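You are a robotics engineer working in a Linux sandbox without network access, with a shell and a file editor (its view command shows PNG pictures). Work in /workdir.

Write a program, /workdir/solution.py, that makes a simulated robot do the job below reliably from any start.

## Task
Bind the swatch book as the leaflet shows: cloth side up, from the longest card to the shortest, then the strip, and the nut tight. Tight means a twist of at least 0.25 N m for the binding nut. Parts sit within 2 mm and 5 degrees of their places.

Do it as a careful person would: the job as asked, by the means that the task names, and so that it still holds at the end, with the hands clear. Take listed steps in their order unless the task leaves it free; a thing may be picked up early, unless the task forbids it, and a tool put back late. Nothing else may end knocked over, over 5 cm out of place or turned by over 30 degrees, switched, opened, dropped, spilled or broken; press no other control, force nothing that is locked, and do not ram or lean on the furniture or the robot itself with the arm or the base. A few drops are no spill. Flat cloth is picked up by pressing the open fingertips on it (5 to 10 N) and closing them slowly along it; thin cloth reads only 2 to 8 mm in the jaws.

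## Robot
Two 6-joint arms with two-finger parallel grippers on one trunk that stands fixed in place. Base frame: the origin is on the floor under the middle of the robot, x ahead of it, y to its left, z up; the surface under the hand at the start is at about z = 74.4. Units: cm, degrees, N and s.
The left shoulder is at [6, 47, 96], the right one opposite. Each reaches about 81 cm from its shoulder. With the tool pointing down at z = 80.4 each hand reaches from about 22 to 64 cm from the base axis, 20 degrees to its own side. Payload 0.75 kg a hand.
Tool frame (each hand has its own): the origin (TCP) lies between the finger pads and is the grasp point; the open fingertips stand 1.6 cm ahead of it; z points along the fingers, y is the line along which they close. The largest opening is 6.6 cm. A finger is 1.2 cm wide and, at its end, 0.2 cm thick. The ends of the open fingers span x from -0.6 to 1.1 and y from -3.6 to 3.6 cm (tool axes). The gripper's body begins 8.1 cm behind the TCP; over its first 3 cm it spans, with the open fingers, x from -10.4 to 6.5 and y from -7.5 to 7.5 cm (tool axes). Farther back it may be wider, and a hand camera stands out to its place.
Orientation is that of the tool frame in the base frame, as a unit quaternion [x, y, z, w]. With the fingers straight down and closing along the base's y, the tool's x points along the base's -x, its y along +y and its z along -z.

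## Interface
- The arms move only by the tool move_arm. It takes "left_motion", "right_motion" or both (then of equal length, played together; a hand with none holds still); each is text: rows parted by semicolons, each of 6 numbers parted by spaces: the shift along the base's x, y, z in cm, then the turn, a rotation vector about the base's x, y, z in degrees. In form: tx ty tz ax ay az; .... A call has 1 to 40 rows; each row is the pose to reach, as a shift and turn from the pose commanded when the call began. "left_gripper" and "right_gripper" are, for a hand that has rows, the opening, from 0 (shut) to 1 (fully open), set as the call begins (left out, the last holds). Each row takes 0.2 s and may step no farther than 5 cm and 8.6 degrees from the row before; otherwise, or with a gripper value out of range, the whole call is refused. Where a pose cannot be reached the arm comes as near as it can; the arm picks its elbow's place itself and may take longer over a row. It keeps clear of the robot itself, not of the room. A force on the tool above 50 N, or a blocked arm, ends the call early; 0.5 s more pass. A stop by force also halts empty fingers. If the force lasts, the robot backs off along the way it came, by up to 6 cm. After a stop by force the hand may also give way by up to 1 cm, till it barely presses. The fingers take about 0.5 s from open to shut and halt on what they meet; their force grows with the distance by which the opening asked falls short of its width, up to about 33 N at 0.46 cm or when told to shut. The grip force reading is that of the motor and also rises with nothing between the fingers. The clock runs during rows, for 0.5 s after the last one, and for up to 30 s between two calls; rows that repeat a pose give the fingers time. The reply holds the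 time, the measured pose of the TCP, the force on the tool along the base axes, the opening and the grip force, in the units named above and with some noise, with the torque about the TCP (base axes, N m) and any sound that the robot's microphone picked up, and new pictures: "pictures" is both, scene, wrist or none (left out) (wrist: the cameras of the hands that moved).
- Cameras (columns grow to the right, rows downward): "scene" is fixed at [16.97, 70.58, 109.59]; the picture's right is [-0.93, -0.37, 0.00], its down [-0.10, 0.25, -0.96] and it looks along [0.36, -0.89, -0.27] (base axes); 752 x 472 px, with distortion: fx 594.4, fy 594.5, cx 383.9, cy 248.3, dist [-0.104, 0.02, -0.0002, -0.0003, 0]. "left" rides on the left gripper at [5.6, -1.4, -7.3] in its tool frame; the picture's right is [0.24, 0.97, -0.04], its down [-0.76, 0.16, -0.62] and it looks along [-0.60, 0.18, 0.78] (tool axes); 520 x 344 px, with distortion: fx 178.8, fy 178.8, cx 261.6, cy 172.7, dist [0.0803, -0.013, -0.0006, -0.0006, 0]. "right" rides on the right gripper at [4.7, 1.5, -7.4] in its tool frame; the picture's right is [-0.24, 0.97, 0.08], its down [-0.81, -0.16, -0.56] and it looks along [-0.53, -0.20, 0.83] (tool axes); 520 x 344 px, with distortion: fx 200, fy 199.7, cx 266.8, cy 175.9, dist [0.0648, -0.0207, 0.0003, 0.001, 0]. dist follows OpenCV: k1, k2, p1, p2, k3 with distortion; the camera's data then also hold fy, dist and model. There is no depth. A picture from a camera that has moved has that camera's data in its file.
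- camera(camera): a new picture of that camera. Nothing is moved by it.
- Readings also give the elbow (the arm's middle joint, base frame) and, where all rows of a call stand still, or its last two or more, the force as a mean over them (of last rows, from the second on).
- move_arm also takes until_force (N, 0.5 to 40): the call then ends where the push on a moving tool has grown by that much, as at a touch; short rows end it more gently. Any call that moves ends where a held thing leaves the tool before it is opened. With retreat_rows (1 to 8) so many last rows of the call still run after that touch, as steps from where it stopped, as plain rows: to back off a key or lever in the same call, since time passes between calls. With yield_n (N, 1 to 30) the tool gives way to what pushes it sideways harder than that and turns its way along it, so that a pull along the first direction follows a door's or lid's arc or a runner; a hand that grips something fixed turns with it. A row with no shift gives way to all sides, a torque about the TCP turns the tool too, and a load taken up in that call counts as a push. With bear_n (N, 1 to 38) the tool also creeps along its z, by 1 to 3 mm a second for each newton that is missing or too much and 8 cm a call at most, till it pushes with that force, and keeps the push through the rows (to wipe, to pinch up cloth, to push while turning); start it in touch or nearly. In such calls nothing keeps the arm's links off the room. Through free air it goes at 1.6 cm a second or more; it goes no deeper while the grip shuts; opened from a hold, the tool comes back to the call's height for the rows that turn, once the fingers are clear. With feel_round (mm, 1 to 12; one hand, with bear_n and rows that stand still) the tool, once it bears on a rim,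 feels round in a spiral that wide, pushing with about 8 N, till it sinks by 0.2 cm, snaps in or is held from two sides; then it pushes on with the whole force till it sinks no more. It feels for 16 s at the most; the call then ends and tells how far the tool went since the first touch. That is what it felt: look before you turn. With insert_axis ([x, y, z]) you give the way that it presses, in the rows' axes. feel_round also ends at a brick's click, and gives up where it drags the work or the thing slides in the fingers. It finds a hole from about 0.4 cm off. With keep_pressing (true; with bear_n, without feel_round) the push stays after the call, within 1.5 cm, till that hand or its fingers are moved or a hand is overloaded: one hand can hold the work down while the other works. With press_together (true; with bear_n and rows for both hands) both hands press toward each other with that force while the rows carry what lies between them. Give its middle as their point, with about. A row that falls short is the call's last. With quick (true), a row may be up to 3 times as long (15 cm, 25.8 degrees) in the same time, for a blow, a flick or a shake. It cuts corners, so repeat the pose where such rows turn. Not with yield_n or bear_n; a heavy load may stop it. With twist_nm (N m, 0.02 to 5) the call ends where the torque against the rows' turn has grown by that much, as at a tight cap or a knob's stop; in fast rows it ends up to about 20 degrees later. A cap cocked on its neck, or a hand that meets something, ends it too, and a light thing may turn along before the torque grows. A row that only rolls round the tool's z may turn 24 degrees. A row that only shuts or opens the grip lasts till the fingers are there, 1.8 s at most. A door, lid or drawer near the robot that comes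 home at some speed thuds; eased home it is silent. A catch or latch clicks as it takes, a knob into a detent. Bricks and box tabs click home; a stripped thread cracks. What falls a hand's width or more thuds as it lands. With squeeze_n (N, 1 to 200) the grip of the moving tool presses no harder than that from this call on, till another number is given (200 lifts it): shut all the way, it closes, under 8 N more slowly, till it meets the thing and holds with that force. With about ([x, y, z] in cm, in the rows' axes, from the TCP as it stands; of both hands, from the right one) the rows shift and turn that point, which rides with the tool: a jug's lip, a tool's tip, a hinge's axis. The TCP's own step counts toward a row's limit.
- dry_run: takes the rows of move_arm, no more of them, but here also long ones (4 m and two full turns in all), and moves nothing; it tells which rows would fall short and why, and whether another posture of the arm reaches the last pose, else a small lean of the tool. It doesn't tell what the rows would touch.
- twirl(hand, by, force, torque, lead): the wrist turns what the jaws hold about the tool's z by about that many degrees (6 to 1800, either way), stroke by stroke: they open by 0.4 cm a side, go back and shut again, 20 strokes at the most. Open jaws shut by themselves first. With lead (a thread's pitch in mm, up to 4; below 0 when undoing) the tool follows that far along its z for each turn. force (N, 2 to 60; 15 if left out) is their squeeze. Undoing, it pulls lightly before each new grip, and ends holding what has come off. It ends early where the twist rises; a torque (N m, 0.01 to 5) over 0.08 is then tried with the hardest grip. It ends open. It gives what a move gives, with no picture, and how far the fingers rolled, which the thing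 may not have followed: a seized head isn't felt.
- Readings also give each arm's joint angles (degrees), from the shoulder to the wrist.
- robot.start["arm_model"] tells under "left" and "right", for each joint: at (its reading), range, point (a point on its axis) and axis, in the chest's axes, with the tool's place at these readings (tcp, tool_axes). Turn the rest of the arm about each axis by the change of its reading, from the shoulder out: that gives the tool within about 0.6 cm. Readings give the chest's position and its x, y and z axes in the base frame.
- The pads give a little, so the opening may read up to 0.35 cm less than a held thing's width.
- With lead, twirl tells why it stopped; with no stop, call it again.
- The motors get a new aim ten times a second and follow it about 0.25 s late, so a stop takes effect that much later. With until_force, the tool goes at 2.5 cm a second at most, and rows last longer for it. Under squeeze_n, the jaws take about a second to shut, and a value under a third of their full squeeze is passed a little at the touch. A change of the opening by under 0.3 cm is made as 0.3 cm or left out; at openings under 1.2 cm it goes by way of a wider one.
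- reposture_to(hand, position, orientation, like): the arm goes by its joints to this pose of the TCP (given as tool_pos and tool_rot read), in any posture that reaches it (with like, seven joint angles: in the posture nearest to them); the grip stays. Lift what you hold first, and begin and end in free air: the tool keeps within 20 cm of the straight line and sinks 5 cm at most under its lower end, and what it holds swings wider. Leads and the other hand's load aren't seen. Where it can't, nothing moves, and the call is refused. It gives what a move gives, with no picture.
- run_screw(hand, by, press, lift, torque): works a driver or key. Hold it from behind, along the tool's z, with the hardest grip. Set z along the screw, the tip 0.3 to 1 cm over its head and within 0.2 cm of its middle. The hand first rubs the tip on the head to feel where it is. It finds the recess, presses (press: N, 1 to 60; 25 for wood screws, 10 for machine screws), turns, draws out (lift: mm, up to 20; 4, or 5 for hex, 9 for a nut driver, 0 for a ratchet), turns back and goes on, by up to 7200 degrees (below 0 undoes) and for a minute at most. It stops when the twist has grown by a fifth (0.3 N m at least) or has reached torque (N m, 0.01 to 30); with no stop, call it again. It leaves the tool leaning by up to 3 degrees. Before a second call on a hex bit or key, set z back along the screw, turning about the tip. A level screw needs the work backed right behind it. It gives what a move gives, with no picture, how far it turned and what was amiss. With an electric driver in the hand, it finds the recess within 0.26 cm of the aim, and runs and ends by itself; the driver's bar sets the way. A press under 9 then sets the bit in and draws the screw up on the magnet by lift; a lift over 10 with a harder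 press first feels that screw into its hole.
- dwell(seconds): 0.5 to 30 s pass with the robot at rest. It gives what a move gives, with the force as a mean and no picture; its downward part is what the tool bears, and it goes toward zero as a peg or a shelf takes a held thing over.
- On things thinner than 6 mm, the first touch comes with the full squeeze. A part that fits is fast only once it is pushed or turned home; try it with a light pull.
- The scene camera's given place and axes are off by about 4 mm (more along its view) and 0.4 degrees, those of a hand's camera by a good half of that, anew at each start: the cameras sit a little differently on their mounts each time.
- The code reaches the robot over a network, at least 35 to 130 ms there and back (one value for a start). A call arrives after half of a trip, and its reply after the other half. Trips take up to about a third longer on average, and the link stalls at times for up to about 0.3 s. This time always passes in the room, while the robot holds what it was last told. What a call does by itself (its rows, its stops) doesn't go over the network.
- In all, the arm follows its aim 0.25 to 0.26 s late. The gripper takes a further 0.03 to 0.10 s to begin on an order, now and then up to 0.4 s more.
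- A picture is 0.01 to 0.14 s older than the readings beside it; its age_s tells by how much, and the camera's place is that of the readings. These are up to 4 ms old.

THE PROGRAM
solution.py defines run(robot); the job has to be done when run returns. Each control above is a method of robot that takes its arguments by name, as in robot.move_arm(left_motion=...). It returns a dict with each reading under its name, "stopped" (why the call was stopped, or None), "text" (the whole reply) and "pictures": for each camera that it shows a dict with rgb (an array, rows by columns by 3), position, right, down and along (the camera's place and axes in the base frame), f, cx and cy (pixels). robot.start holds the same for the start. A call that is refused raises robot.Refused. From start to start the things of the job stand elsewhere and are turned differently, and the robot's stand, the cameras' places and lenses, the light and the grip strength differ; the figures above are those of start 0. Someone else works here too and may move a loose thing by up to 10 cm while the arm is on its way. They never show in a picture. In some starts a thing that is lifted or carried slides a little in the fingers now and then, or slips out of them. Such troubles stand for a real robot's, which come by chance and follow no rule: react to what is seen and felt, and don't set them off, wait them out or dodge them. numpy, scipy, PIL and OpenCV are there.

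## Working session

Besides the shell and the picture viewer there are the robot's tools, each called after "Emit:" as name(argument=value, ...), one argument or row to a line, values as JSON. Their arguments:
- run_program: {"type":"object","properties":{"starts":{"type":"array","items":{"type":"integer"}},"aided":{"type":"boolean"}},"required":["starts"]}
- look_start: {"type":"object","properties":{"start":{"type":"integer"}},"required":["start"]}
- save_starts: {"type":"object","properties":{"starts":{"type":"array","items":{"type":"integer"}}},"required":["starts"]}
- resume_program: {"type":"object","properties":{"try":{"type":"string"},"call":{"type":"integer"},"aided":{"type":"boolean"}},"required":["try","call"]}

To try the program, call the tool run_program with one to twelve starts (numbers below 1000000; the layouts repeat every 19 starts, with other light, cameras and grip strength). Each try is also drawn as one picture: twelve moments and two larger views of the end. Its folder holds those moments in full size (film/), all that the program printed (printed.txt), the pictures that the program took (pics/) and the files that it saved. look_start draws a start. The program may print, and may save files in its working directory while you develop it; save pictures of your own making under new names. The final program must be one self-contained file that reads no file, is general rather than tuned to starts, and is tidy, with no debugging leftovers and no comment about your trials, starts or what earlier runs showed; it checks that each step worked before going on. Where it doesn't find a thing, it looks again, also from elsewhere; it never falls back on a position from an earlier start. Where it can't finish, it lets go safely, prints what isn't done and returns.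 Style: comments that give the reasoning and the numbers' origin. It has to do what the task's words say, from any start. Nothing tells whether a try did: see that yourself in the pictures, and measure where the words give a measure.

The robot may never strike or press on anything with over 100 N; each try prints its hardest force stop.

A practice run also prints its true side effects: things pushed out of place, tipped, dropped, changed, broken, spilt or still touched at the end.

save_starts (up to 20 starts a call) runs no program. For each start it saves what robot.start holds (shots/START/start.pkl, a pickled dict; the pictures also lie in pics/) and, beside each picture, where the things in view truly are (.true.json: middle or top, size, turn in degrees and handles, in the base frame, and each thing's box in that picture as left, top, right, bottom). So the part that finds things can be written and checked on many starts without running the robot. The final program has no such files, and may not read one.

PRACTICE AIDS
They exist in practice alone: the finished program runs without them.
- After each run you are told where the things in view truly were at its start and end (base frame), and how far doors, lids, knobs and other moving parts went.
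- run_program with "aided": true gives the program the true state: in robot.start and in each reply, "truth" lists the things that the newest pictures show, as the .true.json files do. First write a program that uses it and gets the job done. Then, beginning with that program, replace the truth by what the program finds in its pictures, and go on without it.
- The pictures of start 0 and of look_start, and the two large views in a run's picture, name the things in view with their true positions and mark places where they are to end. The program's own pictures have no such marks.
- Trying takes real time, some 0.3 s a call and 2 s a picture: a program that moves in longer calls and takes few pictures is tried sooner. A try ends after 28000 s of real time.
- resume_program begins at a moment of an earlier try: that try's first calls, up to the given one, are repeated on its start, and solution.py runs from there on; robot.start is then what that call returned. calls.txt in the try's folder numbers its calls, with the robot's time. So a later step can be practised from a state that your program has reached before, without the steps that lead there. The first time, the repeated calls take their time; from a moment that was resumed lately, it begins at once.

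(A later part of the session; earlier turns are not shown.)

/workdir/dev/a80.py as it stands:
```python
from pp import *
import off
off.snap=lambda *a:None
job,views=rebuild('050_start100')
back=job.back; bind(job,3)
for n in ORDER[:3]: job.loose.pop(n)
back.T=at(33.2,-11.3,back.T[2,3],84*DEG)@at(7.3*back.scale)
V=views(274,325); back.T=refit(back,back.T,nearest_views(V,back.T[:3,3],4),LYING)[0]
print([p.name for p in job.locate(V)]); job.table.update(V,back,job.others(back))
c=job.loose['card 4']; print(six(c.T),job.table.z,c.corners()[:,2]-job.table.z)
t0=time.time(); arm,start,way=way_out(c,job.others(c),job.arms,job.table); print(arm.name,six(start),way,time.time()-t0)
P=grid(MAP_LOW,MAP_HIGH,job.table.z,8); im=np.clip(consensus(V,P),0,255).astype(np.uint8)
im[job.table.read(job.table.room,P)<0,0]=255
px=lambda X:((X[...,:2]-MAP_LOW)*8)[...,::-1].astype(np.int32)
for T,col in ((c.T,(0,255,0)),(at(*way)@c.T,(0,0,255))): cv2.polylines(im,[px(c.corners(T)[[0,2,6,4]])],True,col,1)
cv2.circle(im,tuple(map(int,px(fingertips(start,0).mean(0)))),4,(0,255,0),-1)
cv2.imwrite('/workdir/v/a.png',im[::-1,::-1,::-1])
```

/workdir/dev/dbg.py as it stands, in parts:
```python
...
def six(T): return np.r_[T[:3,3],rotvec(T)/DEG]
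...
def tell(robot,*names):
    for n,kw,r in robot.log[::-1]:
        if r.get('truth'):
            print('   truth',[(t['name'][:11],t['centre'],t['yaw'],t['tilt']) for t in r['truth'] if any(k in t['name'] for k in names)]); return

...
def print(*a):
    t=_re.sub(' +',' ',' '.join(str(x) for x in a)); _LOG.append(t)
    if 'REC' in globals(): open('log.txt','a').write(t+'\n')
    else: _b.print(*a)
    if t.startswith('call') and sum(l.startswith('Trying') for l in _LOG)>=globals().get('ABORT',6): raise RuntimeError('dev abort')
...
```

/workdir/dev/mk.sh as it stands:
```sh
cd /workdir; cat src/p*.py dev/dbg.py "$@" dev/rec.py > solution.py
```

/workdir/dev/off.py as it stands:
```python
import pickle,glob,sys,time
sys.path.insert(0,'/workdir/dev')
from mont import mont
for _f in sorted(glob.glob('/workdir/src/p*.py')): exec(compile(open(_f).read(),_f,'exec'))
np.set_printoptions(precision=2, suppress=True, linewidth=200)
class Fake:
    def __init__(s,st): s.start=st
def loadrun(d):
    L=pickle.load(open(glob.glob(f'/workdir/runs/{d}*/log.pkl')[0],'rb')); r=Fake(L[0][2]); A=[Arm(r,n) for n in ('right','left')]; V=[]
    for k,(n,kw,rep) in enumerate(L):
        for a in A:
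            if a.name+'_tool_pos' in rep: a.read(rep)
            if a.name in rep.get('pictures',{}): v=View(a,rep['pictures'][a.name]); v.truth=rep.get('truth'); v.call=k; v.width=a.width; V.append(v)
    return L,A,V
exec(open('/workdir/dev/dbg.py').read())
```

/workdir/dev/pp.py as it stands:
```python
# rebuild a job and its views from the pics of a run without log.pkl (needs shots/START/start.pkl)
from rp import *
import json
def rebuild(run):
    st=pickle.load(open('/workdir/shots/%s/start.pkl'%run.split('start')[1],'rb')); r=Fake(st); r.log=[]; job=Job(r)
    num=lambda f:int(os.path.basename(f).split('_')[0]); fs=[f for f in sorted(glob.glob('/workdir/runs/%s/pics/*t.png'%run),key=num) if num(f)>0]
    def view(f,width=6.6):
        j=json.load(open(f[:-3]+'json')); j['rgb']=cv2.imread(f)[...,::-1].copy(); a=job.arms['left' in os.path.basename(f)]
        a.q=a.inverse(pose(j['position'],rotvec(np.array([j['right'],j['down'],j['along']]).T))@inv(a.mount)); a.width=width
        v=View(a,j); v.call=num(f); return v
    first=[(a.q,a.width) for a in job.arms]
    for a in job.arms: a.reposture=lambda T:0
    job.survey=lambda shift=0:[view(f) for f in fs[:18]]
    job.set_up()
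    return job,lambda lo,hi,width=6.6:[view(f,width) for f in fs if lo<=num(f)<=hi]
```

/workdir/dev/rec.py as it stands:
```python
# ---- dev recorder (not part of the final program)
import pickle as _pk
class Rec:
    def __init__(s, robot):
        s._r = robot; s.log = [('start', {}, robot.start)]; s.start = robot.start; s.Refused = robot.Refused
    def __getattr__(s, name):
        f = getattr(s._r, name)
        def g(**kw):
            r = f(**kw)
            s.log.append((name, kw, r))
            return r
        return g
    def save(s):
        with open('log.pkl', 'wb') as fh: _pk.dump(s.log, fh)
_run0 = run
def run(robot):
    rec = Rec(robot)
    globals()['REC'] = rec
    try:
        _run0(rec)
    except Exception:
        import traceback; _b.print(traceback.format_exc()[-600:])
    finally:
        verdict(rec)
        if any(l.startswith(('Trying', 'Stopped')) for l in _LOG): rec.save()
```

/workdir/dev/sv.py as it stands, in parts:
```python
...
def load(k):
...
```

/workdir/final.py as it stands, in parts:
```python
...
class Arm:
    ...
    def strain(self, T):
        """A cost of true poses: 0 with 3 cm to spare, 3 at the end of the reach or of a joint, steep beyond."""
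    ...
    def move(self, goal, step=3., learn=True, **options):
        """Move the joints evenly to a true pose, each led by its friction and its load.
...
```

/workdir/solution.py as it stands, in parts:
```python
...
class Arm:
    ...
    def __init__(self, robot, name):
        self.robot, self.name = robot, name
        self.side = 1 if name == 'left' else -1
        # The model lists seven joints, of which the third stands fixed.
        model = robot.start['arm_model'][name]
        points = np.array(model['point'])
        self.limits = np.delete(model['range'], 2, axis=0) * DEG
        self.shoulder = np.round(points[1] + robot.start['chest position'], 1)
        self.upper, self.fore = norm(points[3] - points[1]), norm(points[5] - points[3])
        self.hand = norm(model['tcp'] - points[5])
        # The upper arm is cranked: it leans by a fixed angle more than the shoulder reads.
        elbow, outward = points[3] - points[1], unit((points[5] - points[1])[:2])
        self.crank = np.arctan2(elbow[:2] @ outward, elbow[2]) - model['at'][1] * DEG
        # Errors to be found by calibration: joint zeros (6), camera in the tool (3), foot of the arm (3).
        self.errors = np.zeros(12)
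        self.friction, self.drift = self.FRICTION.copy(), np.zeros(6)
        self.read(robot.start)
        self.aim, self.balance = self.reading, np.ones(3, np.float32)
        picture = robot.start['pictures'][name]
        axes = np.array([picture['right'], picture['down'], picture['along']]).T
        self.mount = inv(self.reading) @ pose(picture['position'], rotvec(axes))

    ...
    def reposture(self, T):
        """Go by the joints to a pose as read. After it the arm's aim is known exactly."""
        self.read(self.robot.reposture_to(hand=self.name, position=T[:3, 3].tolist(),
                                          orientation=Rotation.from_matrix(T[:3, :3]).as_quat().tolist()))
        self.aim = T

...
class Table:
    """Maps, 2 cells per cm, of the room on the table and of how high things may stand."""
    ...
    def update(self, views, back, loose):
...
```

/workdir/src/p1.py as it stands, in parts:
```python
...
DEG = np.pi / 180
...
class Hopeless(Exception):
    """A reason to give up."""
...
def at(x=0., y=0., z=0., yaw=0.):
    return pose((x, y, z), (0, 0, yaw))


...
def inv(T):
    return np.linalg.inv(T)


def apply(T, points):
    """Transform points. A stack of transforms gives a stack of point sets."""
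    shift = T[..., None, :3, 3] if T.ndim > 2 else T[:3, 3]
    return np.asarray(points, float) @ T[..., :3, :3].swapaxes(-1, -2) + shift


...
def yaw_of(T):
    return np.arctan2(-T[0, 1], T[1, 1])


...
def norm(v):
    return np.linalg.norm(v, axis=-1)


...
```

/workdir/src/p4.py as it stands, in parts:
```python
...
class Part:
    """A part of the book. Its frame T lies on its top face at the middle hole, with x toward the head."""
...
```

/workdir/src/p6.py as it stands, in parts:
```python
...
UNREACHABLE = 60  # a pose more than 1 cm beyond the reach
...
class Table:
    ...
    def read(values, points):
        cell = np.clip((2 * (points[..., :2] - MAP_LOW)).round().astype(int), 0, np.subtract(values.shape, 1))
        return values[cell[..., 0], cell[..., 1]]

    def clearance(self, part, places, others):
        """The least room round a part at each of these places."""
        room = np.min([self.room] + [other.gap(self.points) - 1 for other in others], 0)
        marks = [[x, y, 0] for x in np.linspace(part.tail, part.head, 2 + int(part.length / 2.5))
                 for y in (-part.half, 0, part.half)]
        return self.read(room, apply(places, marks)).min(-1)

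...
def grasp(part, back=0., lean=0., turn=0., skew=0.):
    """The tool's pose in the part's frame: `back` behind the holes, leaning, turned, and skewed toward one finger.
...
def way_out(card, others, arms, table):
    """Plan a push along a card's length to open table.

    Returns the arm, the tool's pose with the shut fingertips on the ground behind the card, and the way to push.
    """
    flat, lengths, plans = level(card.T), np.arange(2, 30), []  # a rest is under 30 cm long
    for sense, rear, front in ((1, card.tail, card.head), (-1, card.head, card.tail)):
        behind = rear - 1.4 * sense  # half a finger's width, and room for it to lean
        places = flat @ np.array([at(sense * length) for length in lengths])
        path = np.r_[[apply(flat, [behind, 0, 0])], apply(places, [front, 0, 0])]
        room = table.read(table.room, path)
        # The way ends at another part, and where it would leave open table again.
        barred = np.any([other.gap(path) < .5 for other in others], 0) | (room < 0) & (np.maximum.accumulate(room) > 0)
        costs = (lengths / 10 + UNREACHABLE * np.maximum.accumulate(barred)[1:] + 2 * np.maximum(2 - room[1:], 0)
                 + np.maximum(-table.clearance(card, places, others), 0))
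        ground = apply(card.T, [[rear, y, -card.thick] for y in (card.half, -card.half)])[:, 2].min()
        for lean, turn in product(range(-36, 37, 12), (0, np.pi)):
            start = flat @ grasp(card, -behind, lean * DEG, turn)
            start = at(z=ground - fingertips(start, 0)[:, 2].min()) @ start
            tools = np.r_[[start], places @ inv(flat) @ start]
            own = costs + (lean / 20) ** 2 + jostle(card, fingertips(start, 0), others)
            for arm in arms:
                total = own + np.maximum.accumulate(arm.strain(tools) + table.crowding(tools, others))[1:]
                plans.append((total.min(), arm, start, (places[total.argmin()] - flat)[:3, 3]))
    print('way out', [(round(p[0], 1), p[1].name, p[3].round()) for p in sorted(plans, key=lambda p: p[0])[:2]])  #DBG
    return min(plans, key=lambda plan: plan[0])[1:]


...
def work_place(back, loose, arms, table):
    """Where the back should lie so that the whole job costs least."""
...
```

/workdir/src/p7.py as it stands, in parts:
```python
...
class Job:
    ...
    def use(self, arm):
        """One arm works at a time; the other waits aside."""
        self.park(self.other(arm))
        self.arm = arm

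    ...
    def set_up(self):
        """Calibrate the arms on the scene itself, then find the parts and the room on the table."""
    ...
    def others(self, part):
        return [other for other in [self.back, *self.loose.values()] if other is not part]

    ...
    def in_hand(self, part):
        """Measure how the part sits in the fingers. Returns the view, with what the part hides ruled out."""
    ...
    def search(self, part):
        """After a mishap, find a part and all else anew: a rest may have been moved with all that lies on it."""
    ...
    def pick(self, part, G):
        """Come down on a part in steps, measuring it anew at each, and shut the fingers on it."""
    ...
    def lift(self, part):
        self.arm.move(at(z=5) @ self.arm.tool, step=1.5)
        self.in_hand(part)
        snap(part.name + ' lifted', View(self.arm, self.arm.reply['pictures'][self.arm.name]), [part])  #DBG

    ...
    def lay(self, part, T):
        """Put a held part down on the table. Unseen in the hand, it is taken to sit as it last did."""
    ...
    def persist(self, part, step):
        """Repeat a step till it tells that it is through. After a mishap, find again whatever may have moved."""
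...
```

View /workdir/v/a.png

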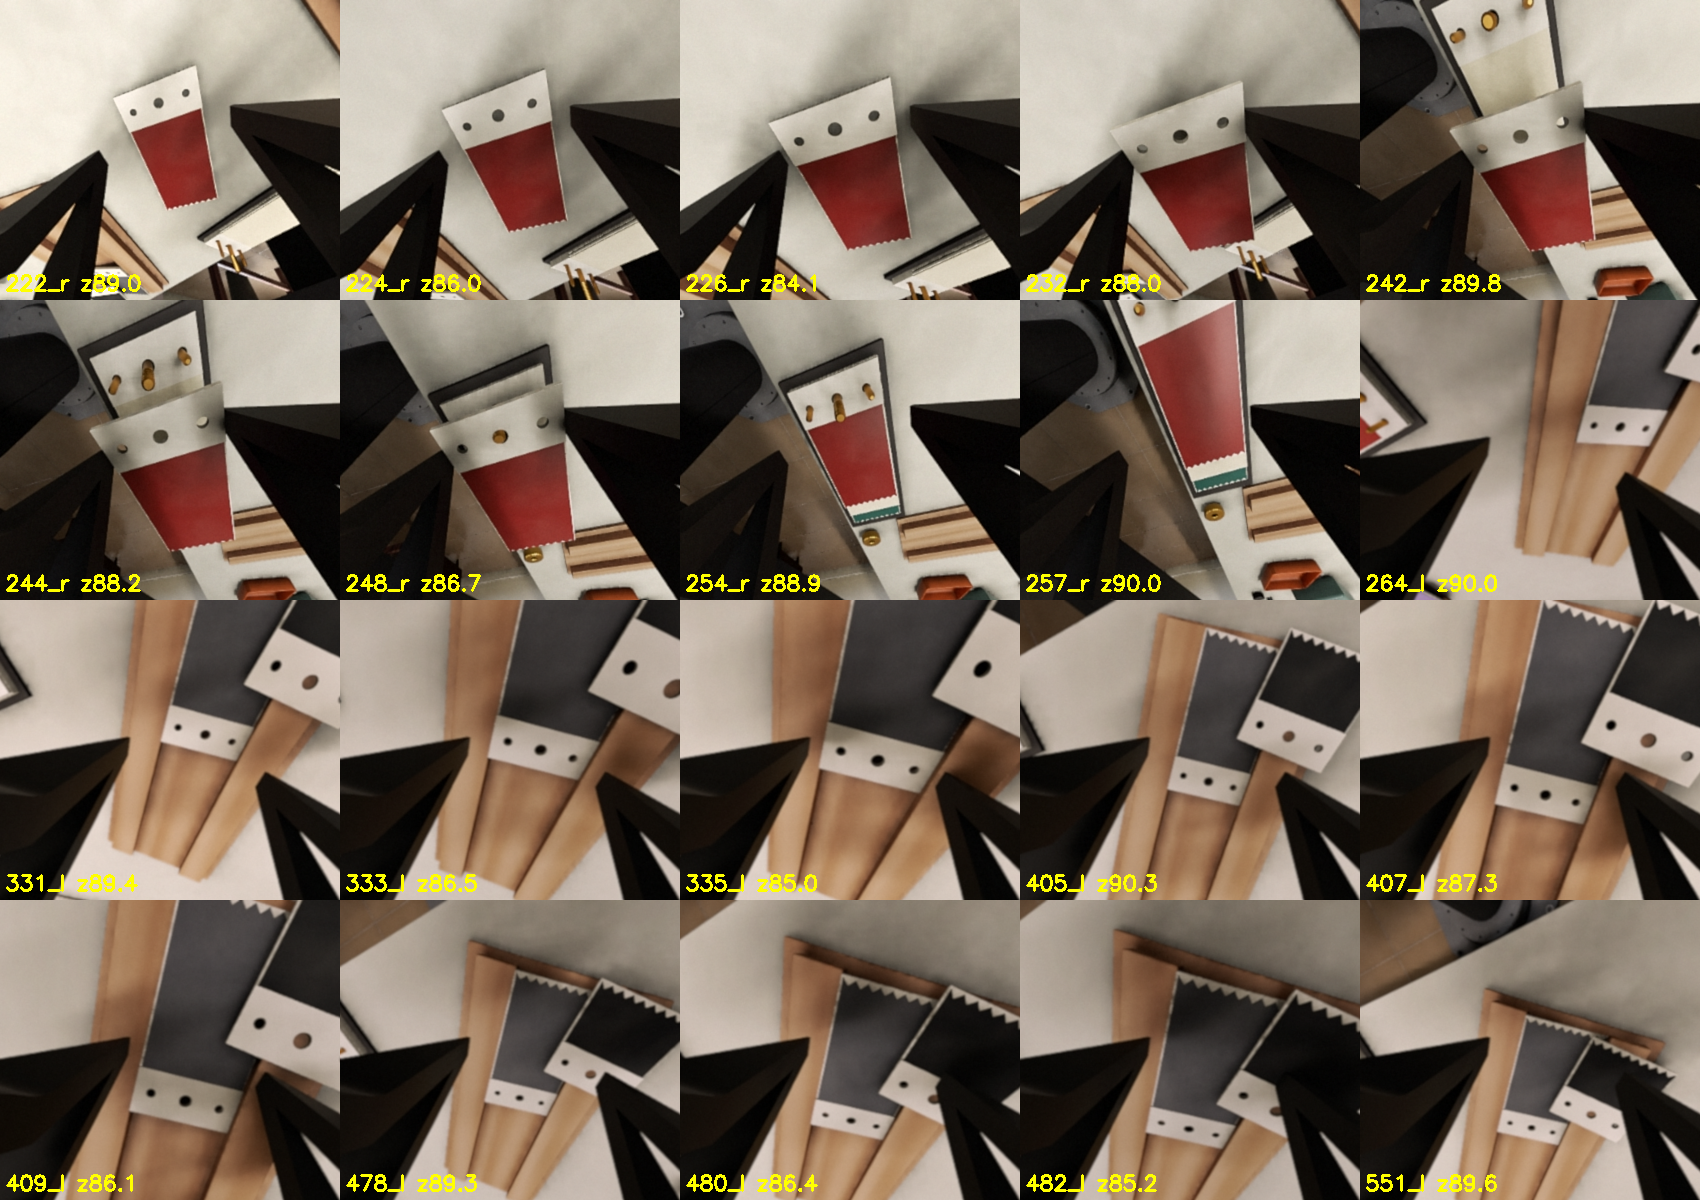

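```bash
cd /workdir/dev; sed -i 's/path = np.r_\[\[apply(flat, \[behind, 0, 0\])\], apply(places, \[front, 0, 0\])\]/path = apply(flat, [[x, 0, 0] for x in (behind, *(front + sense * lengths))])/' ../src/p6.py; python3 a80.py
```

```text
back [(0.17, np.float64(1.063))]
search card 4 [ 45.51  11.16  75.74 -10.03   3.44 -39.15] 0.78
[]
[ 45.51  11.16  75.74 -10.03   3.44 -39.15] 74.42029264469203 [0.79 0.48 1.86 1.55 0.77 0.45 1.84 1.53]
way out [(np.float64(8.2), 'left', array([-3.,  3.,  0.])), (np.float64(8.6), 'left', array([-3.,  3.,  0.]))]
left [ 47.89   9.21  76.5   60.48 169.53   0.  ] [-3.1   2.53  0.  ] 0.13816046714782715
```

View /workdir/v/a.png

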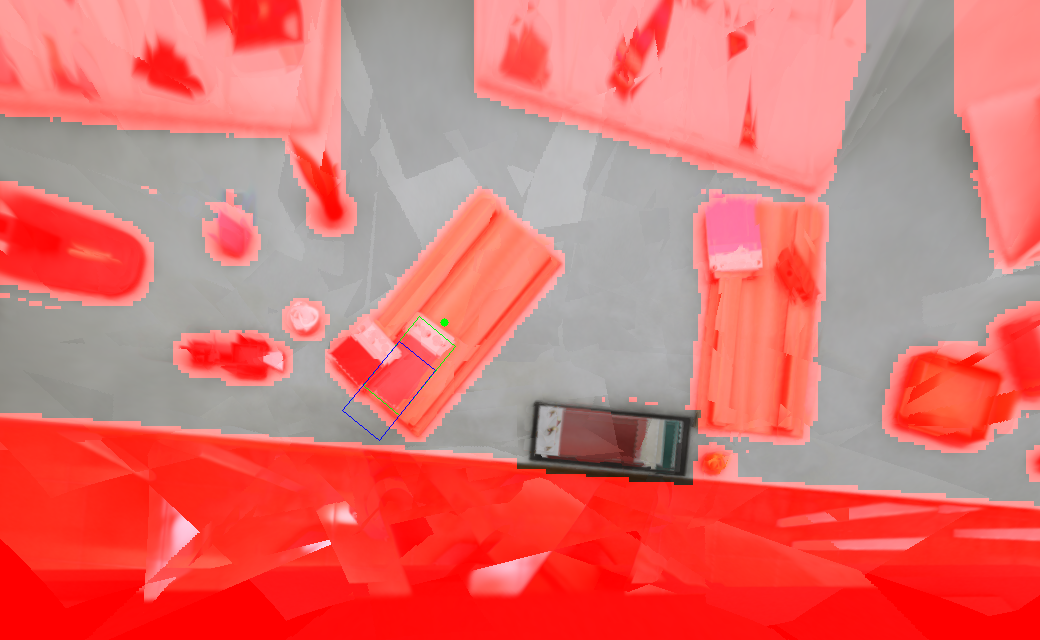

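```bash
cd /workdir && python3 - <<'E'
def sub(p,old,new):
    s=open(p).read(); assert s.count(old)==1,(p,old,s.count(old)); open(p,'w').write(s.replace(old,new))
sub('src/p6.py','''        costs = (lengths / 10 + UNREACHABLE * np.maximum.accumulate(barred)[1:] + 2 * np.maximum(2 - room[1:], 0)
                 + np.maximum(-table.clearance(card, places, others), 0))
''','''        still_in = np.maximum(card.length - np.cumsum(room[1:] > 0), 0)
        costs = still_in + lengths / 10 + 3 * np.clip(1 - room[1:], 0, 1) + UNREACHABLE * (np.cumsum(barred)[1:] > 0)
''')
E
cd dev; python3 a80.py | tail -2; cat > x4.py <<'E'
# harness: lay a card in the groove of its rest (flat), then carry on with that card only
def _run(self):
    self.set_up()
    T={}
    rests=[t for n,kw,r in self.robot.log for t in r.get('truth',[]) if t['name']=='card rest']
    for name in ('card 1','card 2'):
        card=self.loose[name]; rest=min(rests,key=lambda t:norm(np.array(t['centre'])-card.T[:3,3]))
        yaw=(rest['yaw']+90)*DEG
        if np.cos(yaw-yaw_of(card.T))<0: yaw+=np.pi
        R=at(*rest['centre'][:2],self.table.z+.5+card.thick,yaw)
        if name=='card 2': break
    x=apply(inv(R),card.T[:3,3])[0]; P=R@at(x)
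    G=grasp(card,-card.tail/2,0,np.pi*(np.cos(yaw)>0))
    arm=min(self.arms,key=lambda a:a.strain((card.T@G)[None])[0]+a.strain((P@G)[None])[0]); self.use(arm)
    self.pick(card,G); self.lift(card); self.lay(card,at(z=1.3)@P); self.search(card); tell(self.robot,'swatch','card rest')
    print('Stopped: harness',six(card.T),self.table.z)
    def lifted(part):
        self.arm.move(at(z=5)@self.arm.tool,step=1.5); self.in_hand(part); tell(self.robot,'swatch','card rest'); raise Hopeless('HARNESS: card lifted')
    self.lift=lifted
    place=work_place(self.back,self.others(self.back),self.arms,self.table)
    global ending_costs
    _e=ending_costs; ending_costs=lambda r,b:_e(r,Part('back',b.scale,place))
    self.persist(card,self.add)
Job.run=_run
E
cd ..; sh dev/final.sh; sh dev/mk.sh
```

```text
way out [(np.float64(6.1), 'left', array([-5.,  4.,  0.])), (np.float64(6.5), 'left', array([-5.,  4.,  0.]))]
left [ 47.89   9.21  76.5   60.48 169.53   0.  ] [-4.65  3.8   0.  ] 0.1364595890045166
undefined set() unused {'_'}
1925 final.py
```

Emit:
run_program(
  starts=[100,103],
  aided=true,
)

```text
start 100: the program ran to its end; ended at 973 s after 651 calls; force stops 0; side effects: none; picture: runs/052_start100/film.png
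truly, at the start (base frame, cm): swatch book back middle [43.4, -12.8, 76.7], turned -75.0 degrees; green satin swatch middle [55.2, 8.8, 76.2], turned 57.0 degrees; cream cotton swatch middle [41.7, -25.0, 76.2], turned -104.0 degrees; red satin swatch middle [50.9, 0.5, 76.2], turned -127.0 degrees; grey wool swatch middle [39.8, 10.1, 76.2], turned -138.0 degrees; purple lining swatch middle [57.1, -26.4, 76.2], turned 94.0 degrees; black crepe swatch middle [43.4, 18.8, 76.2], turned -138.0 degrees; binding strip middle [52.2, -34.2, 76.4], turned -152.0 degrees; binding nut middle [30.2, -24.0, 75.2], turned -13.0 degrees; card rest middle [48.6, 8.7, 75.2], turned -130.0 degrees; card rest middle [48.0, -30.0, 75.2], turned -96.0 degrees; jar lid middle [48.0, 26.4, 75.7], turned -108.0 degrees; puffer bulb middle [61.8, 23.0, 77.4], turned -125.0 degrees; nozzle slider middle [43.5, 34.9, 75.8], turned -95.0 degrees; orange tray middle [37.8, -52.4, 75.7], turned -107.0 degrees
truly, at the end (base frame, cm): swatch book back middle [34.2, -9.4, 76.7], turned 4.0 degrees; green satin swatch middle [34.4, -9.1, 75.2], turned 5.0 degrees; cream cotton swatch middle [34.3, -8.0, 75.5], turned 5.0 degrees; red satin swatch middle [34.1, -6.9, 75.8], turned 5.0 degrees; grey wool swatch middle [34.0, -5.9, 76.1], turned 5.0 degrees; purple lining swatch middle [33.9, -4.9, 76.4], turned 4.0 degrees; black crepe swatch middle [33.8, -3.8, 76.7], turned 4.0 degrees; binding strip middle [33.6, -1.7, 77.3], turned -176.0 degrees; binding nut middle [33.7, -1.7, 78.5], turned -5.0 degrees; nozzle slider middle [43.5, 34.9, 75.8], turned -95.0 degrees; orange tray middle [37.8, -52.4, 75.7], turned -107.0 degrees; card rest middle [48.0, -30.0, 75.2], turned -96.0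 degrees; jar lid middle [48.0, 26.4, 75.7], turned -108.0 degrees; tension nut middle [30.0, -65.9, 75.3], turned -52.0 degrees; chalk jar middle [58.2, 35.2, 76.9], turned -111.0 degrees; card rest middle [48.6, 8.7, 75.2], turned -130.0 degrees
VERDICT ok [] ['The swatch book is bound.']

start 103: the program ran to its end; ended at 1145 s after 749 calls; force stops 0; side effects: none; picture: runs/052_start103/film.png
truly, at the start (base frame, cm): swatch book back middle [45.9, 4.9, 77.0], turned -95.0 degrees; green satin swatch middle [47.3, 29.3, 76.7], turned -61.0 degrees; cream cotton swatch middle [39.8, -10.6, 76.7], turned -69.0 degrees; red satin swatch middle [51.9, 20.8, 76.7], turned -76.0 degrees; grey wool swatch middle [38.7, 15.8, 76.7], turned 116.0 degrees; purple lining swatch middle [53.4, -4.0, 76.7], turned 107.0 degrees; black crepe swatch middle [33.3, 23.8, 76.7], turned -85.0 degrees; binding strip middle [55.0, -14.8, 77.0], turned -128.0 degrees; binding nut middle [38.4, -17.1, 76.1], turned -94.0 degrees; card rest middle [44.2, 23.0, 75.8], turned -70.0 degrees; puffer bulb middle [48.9, 44.4, 77.9], turned -125.0 degrees; nozzle slider middle [32.3, 46.6, 76.3], turned -80.0 degrees; jar lid middle [41.9, 48.1, 76.2], turned -91.0 degrees; card rest middle [47.3, -12.0, 75.8], turned -68.0 degrees; orange tray middle [41.4, -32.8, 76.1], turned -37.0 degrees; chalk jar middle [37.8, 56.3, 77.4], turned -142.0 degrees
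truly, at the end (base frame, cm): swatch book back middle [39.4, 2.1, 77.0], turned 123.0 degrees; green satin swatch middle [39.1, 1.9, 75.6], turned 123.0 degrees; cream cotton swatch middle [38.3, 1.4, 75.9], turned 123.0 degrees; red satin swatch middle [37.5, 0.8, 76.2], turned 123.0 degrees; grey wool swatch middle [36.7, 0.3, 76.4], turned 123.0 degrees; purple lining swatch middle [35.9, -0.2, 76.7], turned 123.0 degrees; black crepe swatch middle [35.1, -0.8, 77.0], turned 123.0 degrees; binding strip middle [33.6, -1.7, 77.5], turned -57.0 degrees; binding nut middle [33.6, -1.7, 78.6], turned -46.0 degrees; nozzle slider middle [32.3, 46.6, 76.3], turned -80.0 degrees; tension nut middle [35.6, -45.0, 75.7], turned -97.0 degrees; orange tray middle [41.4, -32.8, 76.1], turned -37.0 degrees; jar lid middle [41.9, 48.1, 76.2], turned -91.0 degrees; card rest middle [44.2, 23.0, 75.8], turned -70.0 degrees; chalk jar middle [37.8, 56.3, 77.4], turned -142.0 degrees; puffer bulb middle [48.9, 44.4, 77.9], turned -125.0 degrees
VERDICT ok ['the back is not where it was', 'the fingers did not get down beside the nut'] ['The swatch book is bound.']
```

```bash
cd /workdir/dev; cat >> a80.py <<'E'
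import base64,zlib
dd=lambda p:{**p.__dict__,'layers':[]}
st=([(a.errors,a.balance,a.mount) for a in job.arms],dd(back),[dd(p) for p in back.layers],{k:dd(p) for k,p in job.loose.items()},job.table.__dict__)
open('x5.py','w').write('''
import base64,zlib,pickle
_ST=pickle.loads(zlib.decompress(base64.b64decode(%r)))
def _run(self):
    E,b,ly,lo,tb=_ST
    def mk(d): p=Part('back',1,None); p.__dict__.update(d); return p
    for a,e in zip(self.arms,E): a.errors,a.balance,a.mount=e; a.reposture(a.reading)
    self.back=mk(b); self.back.layers=[mk(d) for d in ly]; self.loose={k:mk(v) for k,v in lo.items()}; self.table=Table.__new__(Table); self.table.__dict__.update(tb)
    part=self.loose['card 4']; part.height=part.thick+self.back.stack
    self.persist(part,self.add)
Job.run=_run
_init=Job.__init__
def _i(self,robot):
    st=dict(robot.start); P={}
    for n in ('left','right'): r=robot.camera(camera=n); P.update(r['pictures'])
    st['pictures']=P; st.setdefault('arm_model',%r); robot.start=st; _init(self,robot)
Job.__init__=_i
'''%(base64.b64encode(zlib.compress(pickle.dumps(st))),job.robot.start['arm_model']))
E
python3 a80.py | tail -1; cd ..; sh dev/mk.sh dev/x5.py; python3 -c "import ast;ast.parse(open('solution.py').read())"
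```

```text
left [ 47.89   9.21  76.5   60.48 169.53   0.  ] [-4.65  3.8   0.  ] 0.13661551475524902
```

Emit:
resume_program(
  try="050_start100",
  call=280,
  aided=true,
)

```text
start 100: the program ran to its end; ended at 946 s after 273 calls; force stops 0; side effects: none; picture: runs/053_start100/film.png
truly, at the start (base frame, cm): swatch book back middle [43.4, -12.8, 76.7], turned -75.0 degrees; green satin swatch middle [55.2, 8.8, 76.2], turned 57.0 degrees; cream cotton swatch middle [41.7, -25.0, 76.2], turned -104.0 degrees; red satin swatch middle [50.9, 0.5, 76.2], turned -127.0 degrees; grey wool swatch middle [39.8, 10.1, 76.2], turned -138.0 degrees; purple lining swatch middle [57.1, -26.4, 76.2], turned 94.0 degrees; black crepe swatch middle [43.4, 18.8, 76.2], turned -138.0 degrees; binding strip middle [52.2, -34.2, 76.4], turned -152.0 degrees; binding nut middle [30.2, -24.0, 75.2], turned -13.0 degrees; card rest middle [48.6, 8.7, 75.2], turned -130.0 degrees; card rest middle [48.0, -30.0, 75.2], turned -96.0 degrees; jar lid middle [48.0, 26.4, 75.7], turned -108.0 degrees; puffer bulb middle [61.8, 23.0, 77.4], turned -125.0 degrees; nozzle slider middle [43.5, 34.9, 75.8], turned -95.0 degrees; orange tray middle [37.8, -52.4, 75.7], turned -107.0 degrees
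truly, at the end (base frame, cm): swatch book back middle [33.2, -11.4, 76.7], turned -6.0 degrees; green satin swatch middle [33.3, -11.1, 75.2], turned -6.0 degrees; cream cotton swatch middle [33.4, -10.0, 75.5], turned -6.0 degrees; red satin swatch middle [33.4, -8.9, 75.8], turned -6.0 degrees; grey wool swatch middle [33.6, -7.9, 76.1], turned -6.0 degrees; purple lining swatch middle [57.1, -26.4, 76.2], turned 94.0 degrees; black crepe swatch middle [46.3, 21.9, 74.9], turned -129.0 degrees; binding strip middle [52.2, -34.2, 76.4], turned -152.0 degrees; binding nut middle [30.2, -24.0, 75.2], turned -13.0 degrees; nozzle slider middle [43.5, 34.9, 75.8], turned -95.0 degrees; orange tray middle [37.8, -52.4, 75.7], turned -107.0 degrees; card rest middle [48.0, -30.0, 75.2], turned -96.0 degrees; jar lid middle [48.1, 26.4, 75.7], turned -109.0 degrees; tension nut middle [30.0, -65.9, 75.3], turned -52.0 degrees; chalk jar middle [58.2, 35.2, 76.9], turned -111.0 degrees; card rest middle [48.5, 8.7, 75.2], turned -130.0 degrees
VERDICT  purple OFF  black OFF  strip OFF  nut OFF  ['the fingers did not get down beside the card 4', 'the fingers did not get down beside the card 4'] ['The swatch book is bound.']
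```

```bash
cd /workdir; grep -v -e "^ track" -e "^ true " -e "^ down" -e "^call" runs/053_start100/log.txt | python3 -c "
import sys,re
for l in sys.stdin:
    if l.startswith(' truth'): print('  T',re.findall(r\"\('(?:grey|black)[^)]*\)\",l))
    else: print(l.rstrip()[:130])" | head -50; sh dev/mk.sh dev/x4.py
```

```text
card 4 leg 5.4 left [ 0. -0. 0.89 -0. -0. 180. ] [ 41. 47. 74.74 -0. -0. -96. ] call 5
 err [-0.44 -0.18 -1.24] [-2.7, 2.5, 17.9] lack 0.29
Trying again: the fingers did not get down beside the card 4
  T ["('grey wool s', [42.6, 13.7, 75.6], -130.0, 10)", "('black crepe', [43.4, 18.8, 76.2], -138.0, 0)"]
card 4 leg 13.9 left [ -2.01 -0. 0.85 9.42 -0. 179.75] [ 42. 47. 74.74 -0. -0. -90. ] call 74
 err [-0.12 -0.22 -1.28] [-7.6, 7.8, 20.5] lack 0.29
Trying again: the fingers did not get down beside the card 4
  T ["('grey wool s', [42.6, 13.6, 75.6], -130.0, 10)", "('black crepe', [43.5, 18.7, 76.2], -138.0, 0)"]
way out [(np.float64(6.1), 'left', array([-5., 4., 0.])), (np.float64(6.5), 'left', array([-5., 4., 0.]))]
 ground 0.00 [-0.3, 0.6, 9.5] [ 48.01 9.05 76.49 61.19 169.28 0. ]
 slide 0.04 [10.0, -8.4, -4.4]
 slide 0.05 [11.6, -9.5, -4.0]
 slide 0.04 [10.3, -7.7, -4.7]
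 slide 0.09 [8.8, -7.4, -4.5]
search card 4 [ 41.5 14.42 75.85 -8.78 2.78 -39.4 ] 0.59
  T ["('grey wool s', [38.5, 17.0, 75.6], -130.0, 10)", "('black crepe', [43.3, 18.8, 76.2], -138.0, 0)"]
card 4 leg 8.3 left [ -6.36 -0. 0.89 -0. -0. 180. ] [ 43. 47. 74.74 -0. -0. -90. ] call 212
 err [-0.06 0.01 -0.03] [1.8, -1.1, 2.8] lack 0.27
 hand [ 0.01 -0. -0.01 -1.05 0.86 0.21] 0.77 5.88
 hand [ 0.01 -0.03 -0.39 0.11 3.18 -0.31] 0.69 5.88
card 4 leg 0.2 left [-0.6 0. 0.89 -0. 0. 0. ] False call 235
 err [-0.02 -0.15 -0.18] [-4.6, -0.5, 7.4] lack 0.24
 hand [ 0.02 -0.07 0.04 -0.01 0.51 -0.55] 0.67 5.88
 hand [ 0.02 -0.02 0.03 0.17 -0.37 -0.05] 0.75 5.88
 hand [ 0.02 0. 0.03 0.03 -0.54 0.15] 0.76 5.88
 peck [ 0. -0.04 -0.35] [0.4, 0.4, 3.2]
 peck [-0.03 -0.08 -0.76] [-7.2, 16.7, 1.1]
 hand [-0.1 0. -0.11 -0.26 1.56 -0.07] 0.73 5.88
 inspect 0.85
 seat [-0.05 0.03 0.13 0.31 -0.44 0.04]
The swatch book is bound.
```

```bash
cd /workdir; python3 - <<'E'
import pickle
L=pickle.load(open('runs/053_start100/log.pkl','rb')); last=None
for i,(n,kw,r) in enumerate(L):
    for t in r.get('truth',[]):
        if t['name'].startswith('black') and (t['centre'],t['tilt'])!=last: last=(t['centre'],t['tilt']); print(i,last)
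E
```

```text
0 ([43.4, 18.8, 76.2], 0)
83 ([43.4, 18.7, 76.2], 0)
86 ([43.5, 18.7, 76.2], 0)
154 ([43.4, 18.8, 76.2], 0)
156 ([43.3, 18.8, 76.2], 0)
224 ([46.3, 21.9, 74.9], 5)
```

Emit:
run_program(
  starts=[58,66,70,74],
  aided=true,
)

```text
start 58: the program ran to its end; ended at 856 s after 426 calls; force stops 0; side effects: none; picture: runs/054_start58/film.png
truly, at the start (base frame, cm): swatch book back middle [37.5, -3.2, 75.7], turned 109.0 degrees; green satin swatch middle [49.1, 22.1, 75.5], turned 98.0 degrees; cream cotton swatch middle [39.9, -18.1, 75.5], turned 98.0 degrees; red satin swatch middle [51.3, 14.2, 75.5], turned 98.0 degrees; grey wool swatch middle [35.5, 13.6, 75.5], turned 79.0 degrees; purple lining swatch middle [55.0, -16.1, 75.5], turned 103.0 degrees; black crepe swatch middle [33.3, 22.1, 75.5], turned 76.0 degrees; binding strip middle [51.5, -25.6, 75.7], turned -118.0 degrees; binding nut middle [46.0, -21.3, 74.8], turned 179.0 degrees; card rest middle [43.8, 17.8, 74.5], turned -89.0 degrees; card rest middle [47.0, -21.5, 74.5], turned -82.0 degrees; jar lid middle [46.4, 34.8, 74.8], turned -78.0 degrees; nozzle slider middle [33.0, 38.7, 74.9], turned -111.0 degrees; orange tray middle [45.3, -41.8, 74.8], turned -45.0 degrees; puffer bulb middle [57.2, 36.4, 76.4], turned -124.0 degrees; chalk jar middle [44.0, 47.1, 76.0], turned -59.0 degrees
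truly, at the end (base frame, cm): swatch book back middle [37.5, -3.2, 75.7], turned 109.0 degrees; green satin swatch middle [49.1, 22.1, 75.5], turned 98.0 degrees; cream cotton swatch middle [30.5, -38.8, 73.8], turned 0.0 degrees; red satin swatch middle [51.3, 14.2, 75.5], turned 98.0 degrees; grey wool swatch middle [35.5, 13.6, 75.5], turned 79.0 degrees; purple lining swatch middle [55.7, -15.6, 75.5], turned 102.0 degrees; black crepe swatch middle [33.3, 22.1, 75.5], turned 76.0 degrees; binding strip middle [52.0, -25.1, 75.7], turned -119.0 degrees; binding nut middle [43.9, -20.2, 74.8], turned 163.0 degrees; nozzle slider middle [33.0, 38.7, 74.9], turned -111.0 degrees; jar lid middle [46.4, 34.8, 74.8], turned -78.0 degrees; chalk jar middle [44.0, 47.1, 76.0], turned -59.0 degrees; orange tray middle [45.3, -41.8, 74.8], turned -45.0 degrees; card rest middle [43.8, 17.8, 74.5], turned -89.0 degrees; tension nut middle [29.9, -59.3, 74.4], turned -140.0 degrees; card rest middle [47.5, -20.9, 74.5], turned -84.0 degrees
VERDICT  green OFF  cream OFF  red OFF  grey OFF  purple OFF  black OFF  strip OFF  nut OFF  ['the fingers did not get down beside the card 2', 'the fingers did not get down beside the card 2', 'stopped in row 6 (right hand): the held thing '] ['Stopped: harness [ 34.41 -23.24 75.13 8.18 -18.25 -171.05] 73.72377705215884', 'Stopped: HARNESS: card lifted. Not done: card 1, card 2, card 3, card 4, card 5, card 6, strip, nut, tightenin']

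start 66: the program ran to its end; ended at 459 s after 208 calls; force stops 0; side effects: swatch cream is still touched; picture: runs/054_start66/film.png
truly, at the start (base frame, cm): swatch book back middle [34.8, 7.9, 76.8], turned -80.0 degrees; green satin swatch middle [30.2, -11.6, 76.6], turned 77.0 degrees; cream cotton swatch middle [42.4, 19.5, 76.6], turned -95.0 degrees; red satin swatch middle [29.4, -2.8, 76.6], turned -110.0 degrees; grey wool swatch middle [44.3, -5.5, 76.6], turned -104.0 degrees; purple lining swatch middle [26.8, 18.8, 76.6], turned 98.0 degrees; black crepe swatch middle [44.8, -14.3, 76.6], turned 88.0 degrees; binding strip middle [29.7, 28.4, 76.8], turned -97.0 degrees; binding nut middle [24.3, -21.3, 75.5], turned 96.0 degrees; card rest middle [35.9, -8.3, 75.7], turned 78.0 degrees; orange tray middle [29.9, -35.3, 76.1], turned -122.0 degrees; card rest middle [35.6, 23.6, 75.7], turned 93.0 degrees; bobbin winder middle [38.0, -51.9, 79.6], turned -99.0 degrees; tension nut middle [26.5, -52.8, 75.6], turned -111.0 degrees; leaflet middle [66.7, 15.0, 89.0], turned -75.0 degrees; puffer bulb middle [37.9, 46.3, 77.9], turned -78.0 degrees
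truly, at the end (base frame, cm): swatch book back middle [34.8, 7.9, 76.8], turned -80.0 degrees; green satin swatch middle [30.2, -11.6, 76.6], turned 77.0 degrees; cream cotton swatch middle [18.0, 13.0, 81.4], turned -90.0 degrees; red satin swatch middle [33.6, -2.6, 76.6], turned -103.0 degrees; grey wool swatch middle [44.3, -5.5, 76.6], turned -104.0 degrees; purple lining swatch middle [26.1, 20.0, 75.0], turned 102.0 degrees; black crepe swatch middle [44.8, -14.3, 76.6], turned 88.0 degrees; binding nut middle [24.3, -21.3, 75.5], turned 96.0 degrees; orange tray middle [29.9, -35.3, 76.1], turned -122.0 degrees; jar lid middle [30.8, 45.5, 76.1], turned -50.0 degrees; puffer bulb middle [37.9, 46.3, 77.9], turned -78.0 degrees; tension nut middle [26.5, -52.8, 75.6], turned -111.0 degrees; nozzle slider middle [27.4, 54.5, 76.3], turned -139.0 degrees; bobbin winder middle [38.0, -51.9, 79.6], turned -99.0 degrees; card rest middle [32.4, 12.2, 76.6], turned 178.0 degrees; card rest middle [35.9, -8.3, 75.7], turned 78.0 degrees
VERDICT  green OFF  cream OFF  red OFF  grey OFF  purple OFF  black OFF  strip OFF  nut OFF  [] ['Stopped: the back is nowhere to be seen. Not done: card 1, card 2, card 3, card 4, card 5, card 6, strip, nut,']

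start 70: the program ran to its end; ended at 1196 s after 636 calls; force stops 0; side effects: none; picture: runs/054_start70/film.png
truly, at the start (base frame, cm): swatch book back middle [41.9, -0.2, 76.6], turned 111.0 degrees; green satin swatch middle [53.2, 24.8, 76.3], turned 84.0 degrees; cream cotton swatch middle [43.5, -16.0, 76.3], turned 126.0 degrees; red satin swatch middle [55.2, 14.5, 76.3], turned 85.0 degrees; grey wool swatch middle [39.0, 15.9, 76.3], turned 92.0 degrees; purple lining swatch middle [57.3, -7.5, 76.3], turned 116.0 degrees; black crepe swatch middle [36.8, 25.4, 76.3], turned 102.0 degrees; binding strip middle [59.2, -17.6, 76.6], turned -147.0 degrees; binding nut middle [31.4, -16.5, 75.3], turned -176.0 degrees; card rest middle [51.7, -16.4, 75.4], turned -60.0 degrees; orange tray middle [43.0, -40.1, 75.9], turned -92.0 degrees; card rest middle [47.5, 19.8, 75.4], turned -94.0 degrees; nozzle slider middle [34.7, 41.4, 76.0], turned -84.0 degrees; tension nut middle [38.7, -55.1, 75.3], turned -65.0 degrees; jar lid middle [46.9, 44.7, 75.9], turned -44.0 degrees
truly, at the end (base frame, cm): swatch book back middle [41.9, -0.2, 76.6], turned 111.0 degrees; green satin swatch middle [53.2, 24.8, 76.3], turned 84.0 degrees; cream cotton swatch middle [55.6, -13.9, 75.3], turned 122.0 degrees; red satin swatch middle [55.2, 14.5, 76.3], turned 85.0 degrees; grey wool swatch middle [39.0, 15.9, 76.3], turned 92.0 degrees; purple lining swatch middle [54.2, -8.7, 76.3], turned 118.0 degrees; black crepe swatch middle [36.8, 25.4, 76.3], turned 102.0 degrees; binding strip middle [56.6, -18.7, 76.6], turned -146.0 degrees; binding nut middle [31.4, -16.5, 75.3], turned -176.0 degrees; nozzle slider middle [34.7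, 41.4, 76.0], turned -84.0 degrees; orange tray middle [43.0, -40.1, 75.9], turned -92.0 degrees; chalk jar middle [42.5, 50.4, 77.1], turned -54.0 degrees; jar lid middle [46.9, 44.7, 75.9], turned -44.0 degrees; tension nut middle [38.7, -55.1, 75.3], turned -65.0 degrees; card rest middle [47.5, 19.8, 75.4], turned -94.0 degrees; card rest middle [48.9, -17.9, 75.4], turned -58.0 degrees
VERDICT  green OFF  cream OFF  red OFF  grey OFF  purple OFF  black OFF  strip OFF  nut OFF  ['the fingers did not get down beside the card 2', 'the fingers did not get down beside the card 2', 'the fingers did not get down beside the card 2', 'the fingers did not get down beside the card 2', 'the fingers did not get down beside the card 2'] ['Stopped: harness [ 40.85 -22.74 75.44 -0. -0. -149.74] 74.64782707229857', 'Stopped: dev abort. Not done: card 1, card 2, card 3, card 4, card 5, card 6, strip, nut, tightening.']

start 74: the program ran to its end; ended at 1161 s after 625 calls; force stops 0; side effects: none; picture: runs/054_start74/film.png
truly, at the start (base frame, cm): swatch book back middle [49.6, 4.2, 76.2], turned -87.0 degrees; green satin swatch middle [57.1, 24.0, 75.8], turned -97.0 degrees; cream cotton swatch middle [43.5, -6.4, 75.8], turned 85.0 degrees; red satin swatch middle [59.4, 15.3, 75.8], turned 91.0 degrees; grey wool swatch middle [43.5, 15.2, 75.8], turned 86.0 degrees; purple lining swatch middle [58.2, -9.0, 75.8], turned 86.0 degrees; black crepe swatch middle [41.4, 24.1, 75.8], turned 76.0 degrees; binding strip middle [51.4, -17.3, 76.0], turned -117.0 degrees; binding nut middle [55.3, -23.6, 74.7], turned 46.0 degrees; card rest middle [48.9, -11.5, 74.8], turned -101.0 degrees; card rest middle [51.7, 19.4, 74.8], turned -89.0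 degrees; orange tray middle [47.0, -33.7, 75.3], turned -136.0 degrees; nozzle slider middle [40.5, 44.0, 75.2], turned -47.0 degrees; puffer bulb middle [58.7, 39.6, 76.7], turned -40.0 degrees
truly, at the end (base frame, cm): swatch book back middle [49.6, 4.3, 76.2], turned -87.0 degrees; green satin swatch middle [57.1, 24.0, 75.8], turned -97.0 degrees; cream cotton swatch middle [39.5, -6.6, 74.6], turned 76.0 degrees; red satin swatch middle [59.4, 15.3, 75.8], turned 91.0 degrees; grey wool swatch middle [43.5, 15.2, 75.8], turned 86.0 degrees; purple lining swatch middle [56.0, -6.5, 75.8], turned 83.0 degrees; black crepe swatch middle [41.4, 24.1, 75.8], turned 76.0 degrees; binding strip middle [48.7, -14.4, 76.0], turned -120.0 degrees; binding nut middle [55.3, -23.6, 74.7], turned 46.0 degrees; tension nut middle [31.8, -51.2, 74.7], turned -129.0 degrees; nozzle slider middle [40.5, 44.0, 75.2], turned -47.0 degrees; orange tray middle [47.0, -33.7, 75.3], turned -136.0 degrees; card rest middle [51.7, 19.4, 74.8], turned -89.0 degrees; jar lid middle [54.8, 45.3, 75.1], turned -147.0 degrees; puffer bulb middle [58.7, 39.6, 76.7], turned -40.0 degrees; card rest middle [46.6, -8.4, 74.8], turned -104.0 degrees
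VERDICT  green OFF  cream OFF  red OFF  grey OFF  purple OFF  black OFF  strip OFF  nut OFF  ['the fingers did not get down beside the card 2', 'the fingers did not get down beside the card 2', 'the fingers did not get down beside the card 2', 'the fingers did not get down beside the card 2', 'the fingers did not get down beside the card 2'] ['Stopped: harness [ 36.75 -9.15 75.39 -1.38 -16.16 168.84] 73.92616452552458', 'Stopped: dev abort. Not done: card 1, card 2, card 3, card 4, card 5, card 6, strip, nut, tightening.']
```

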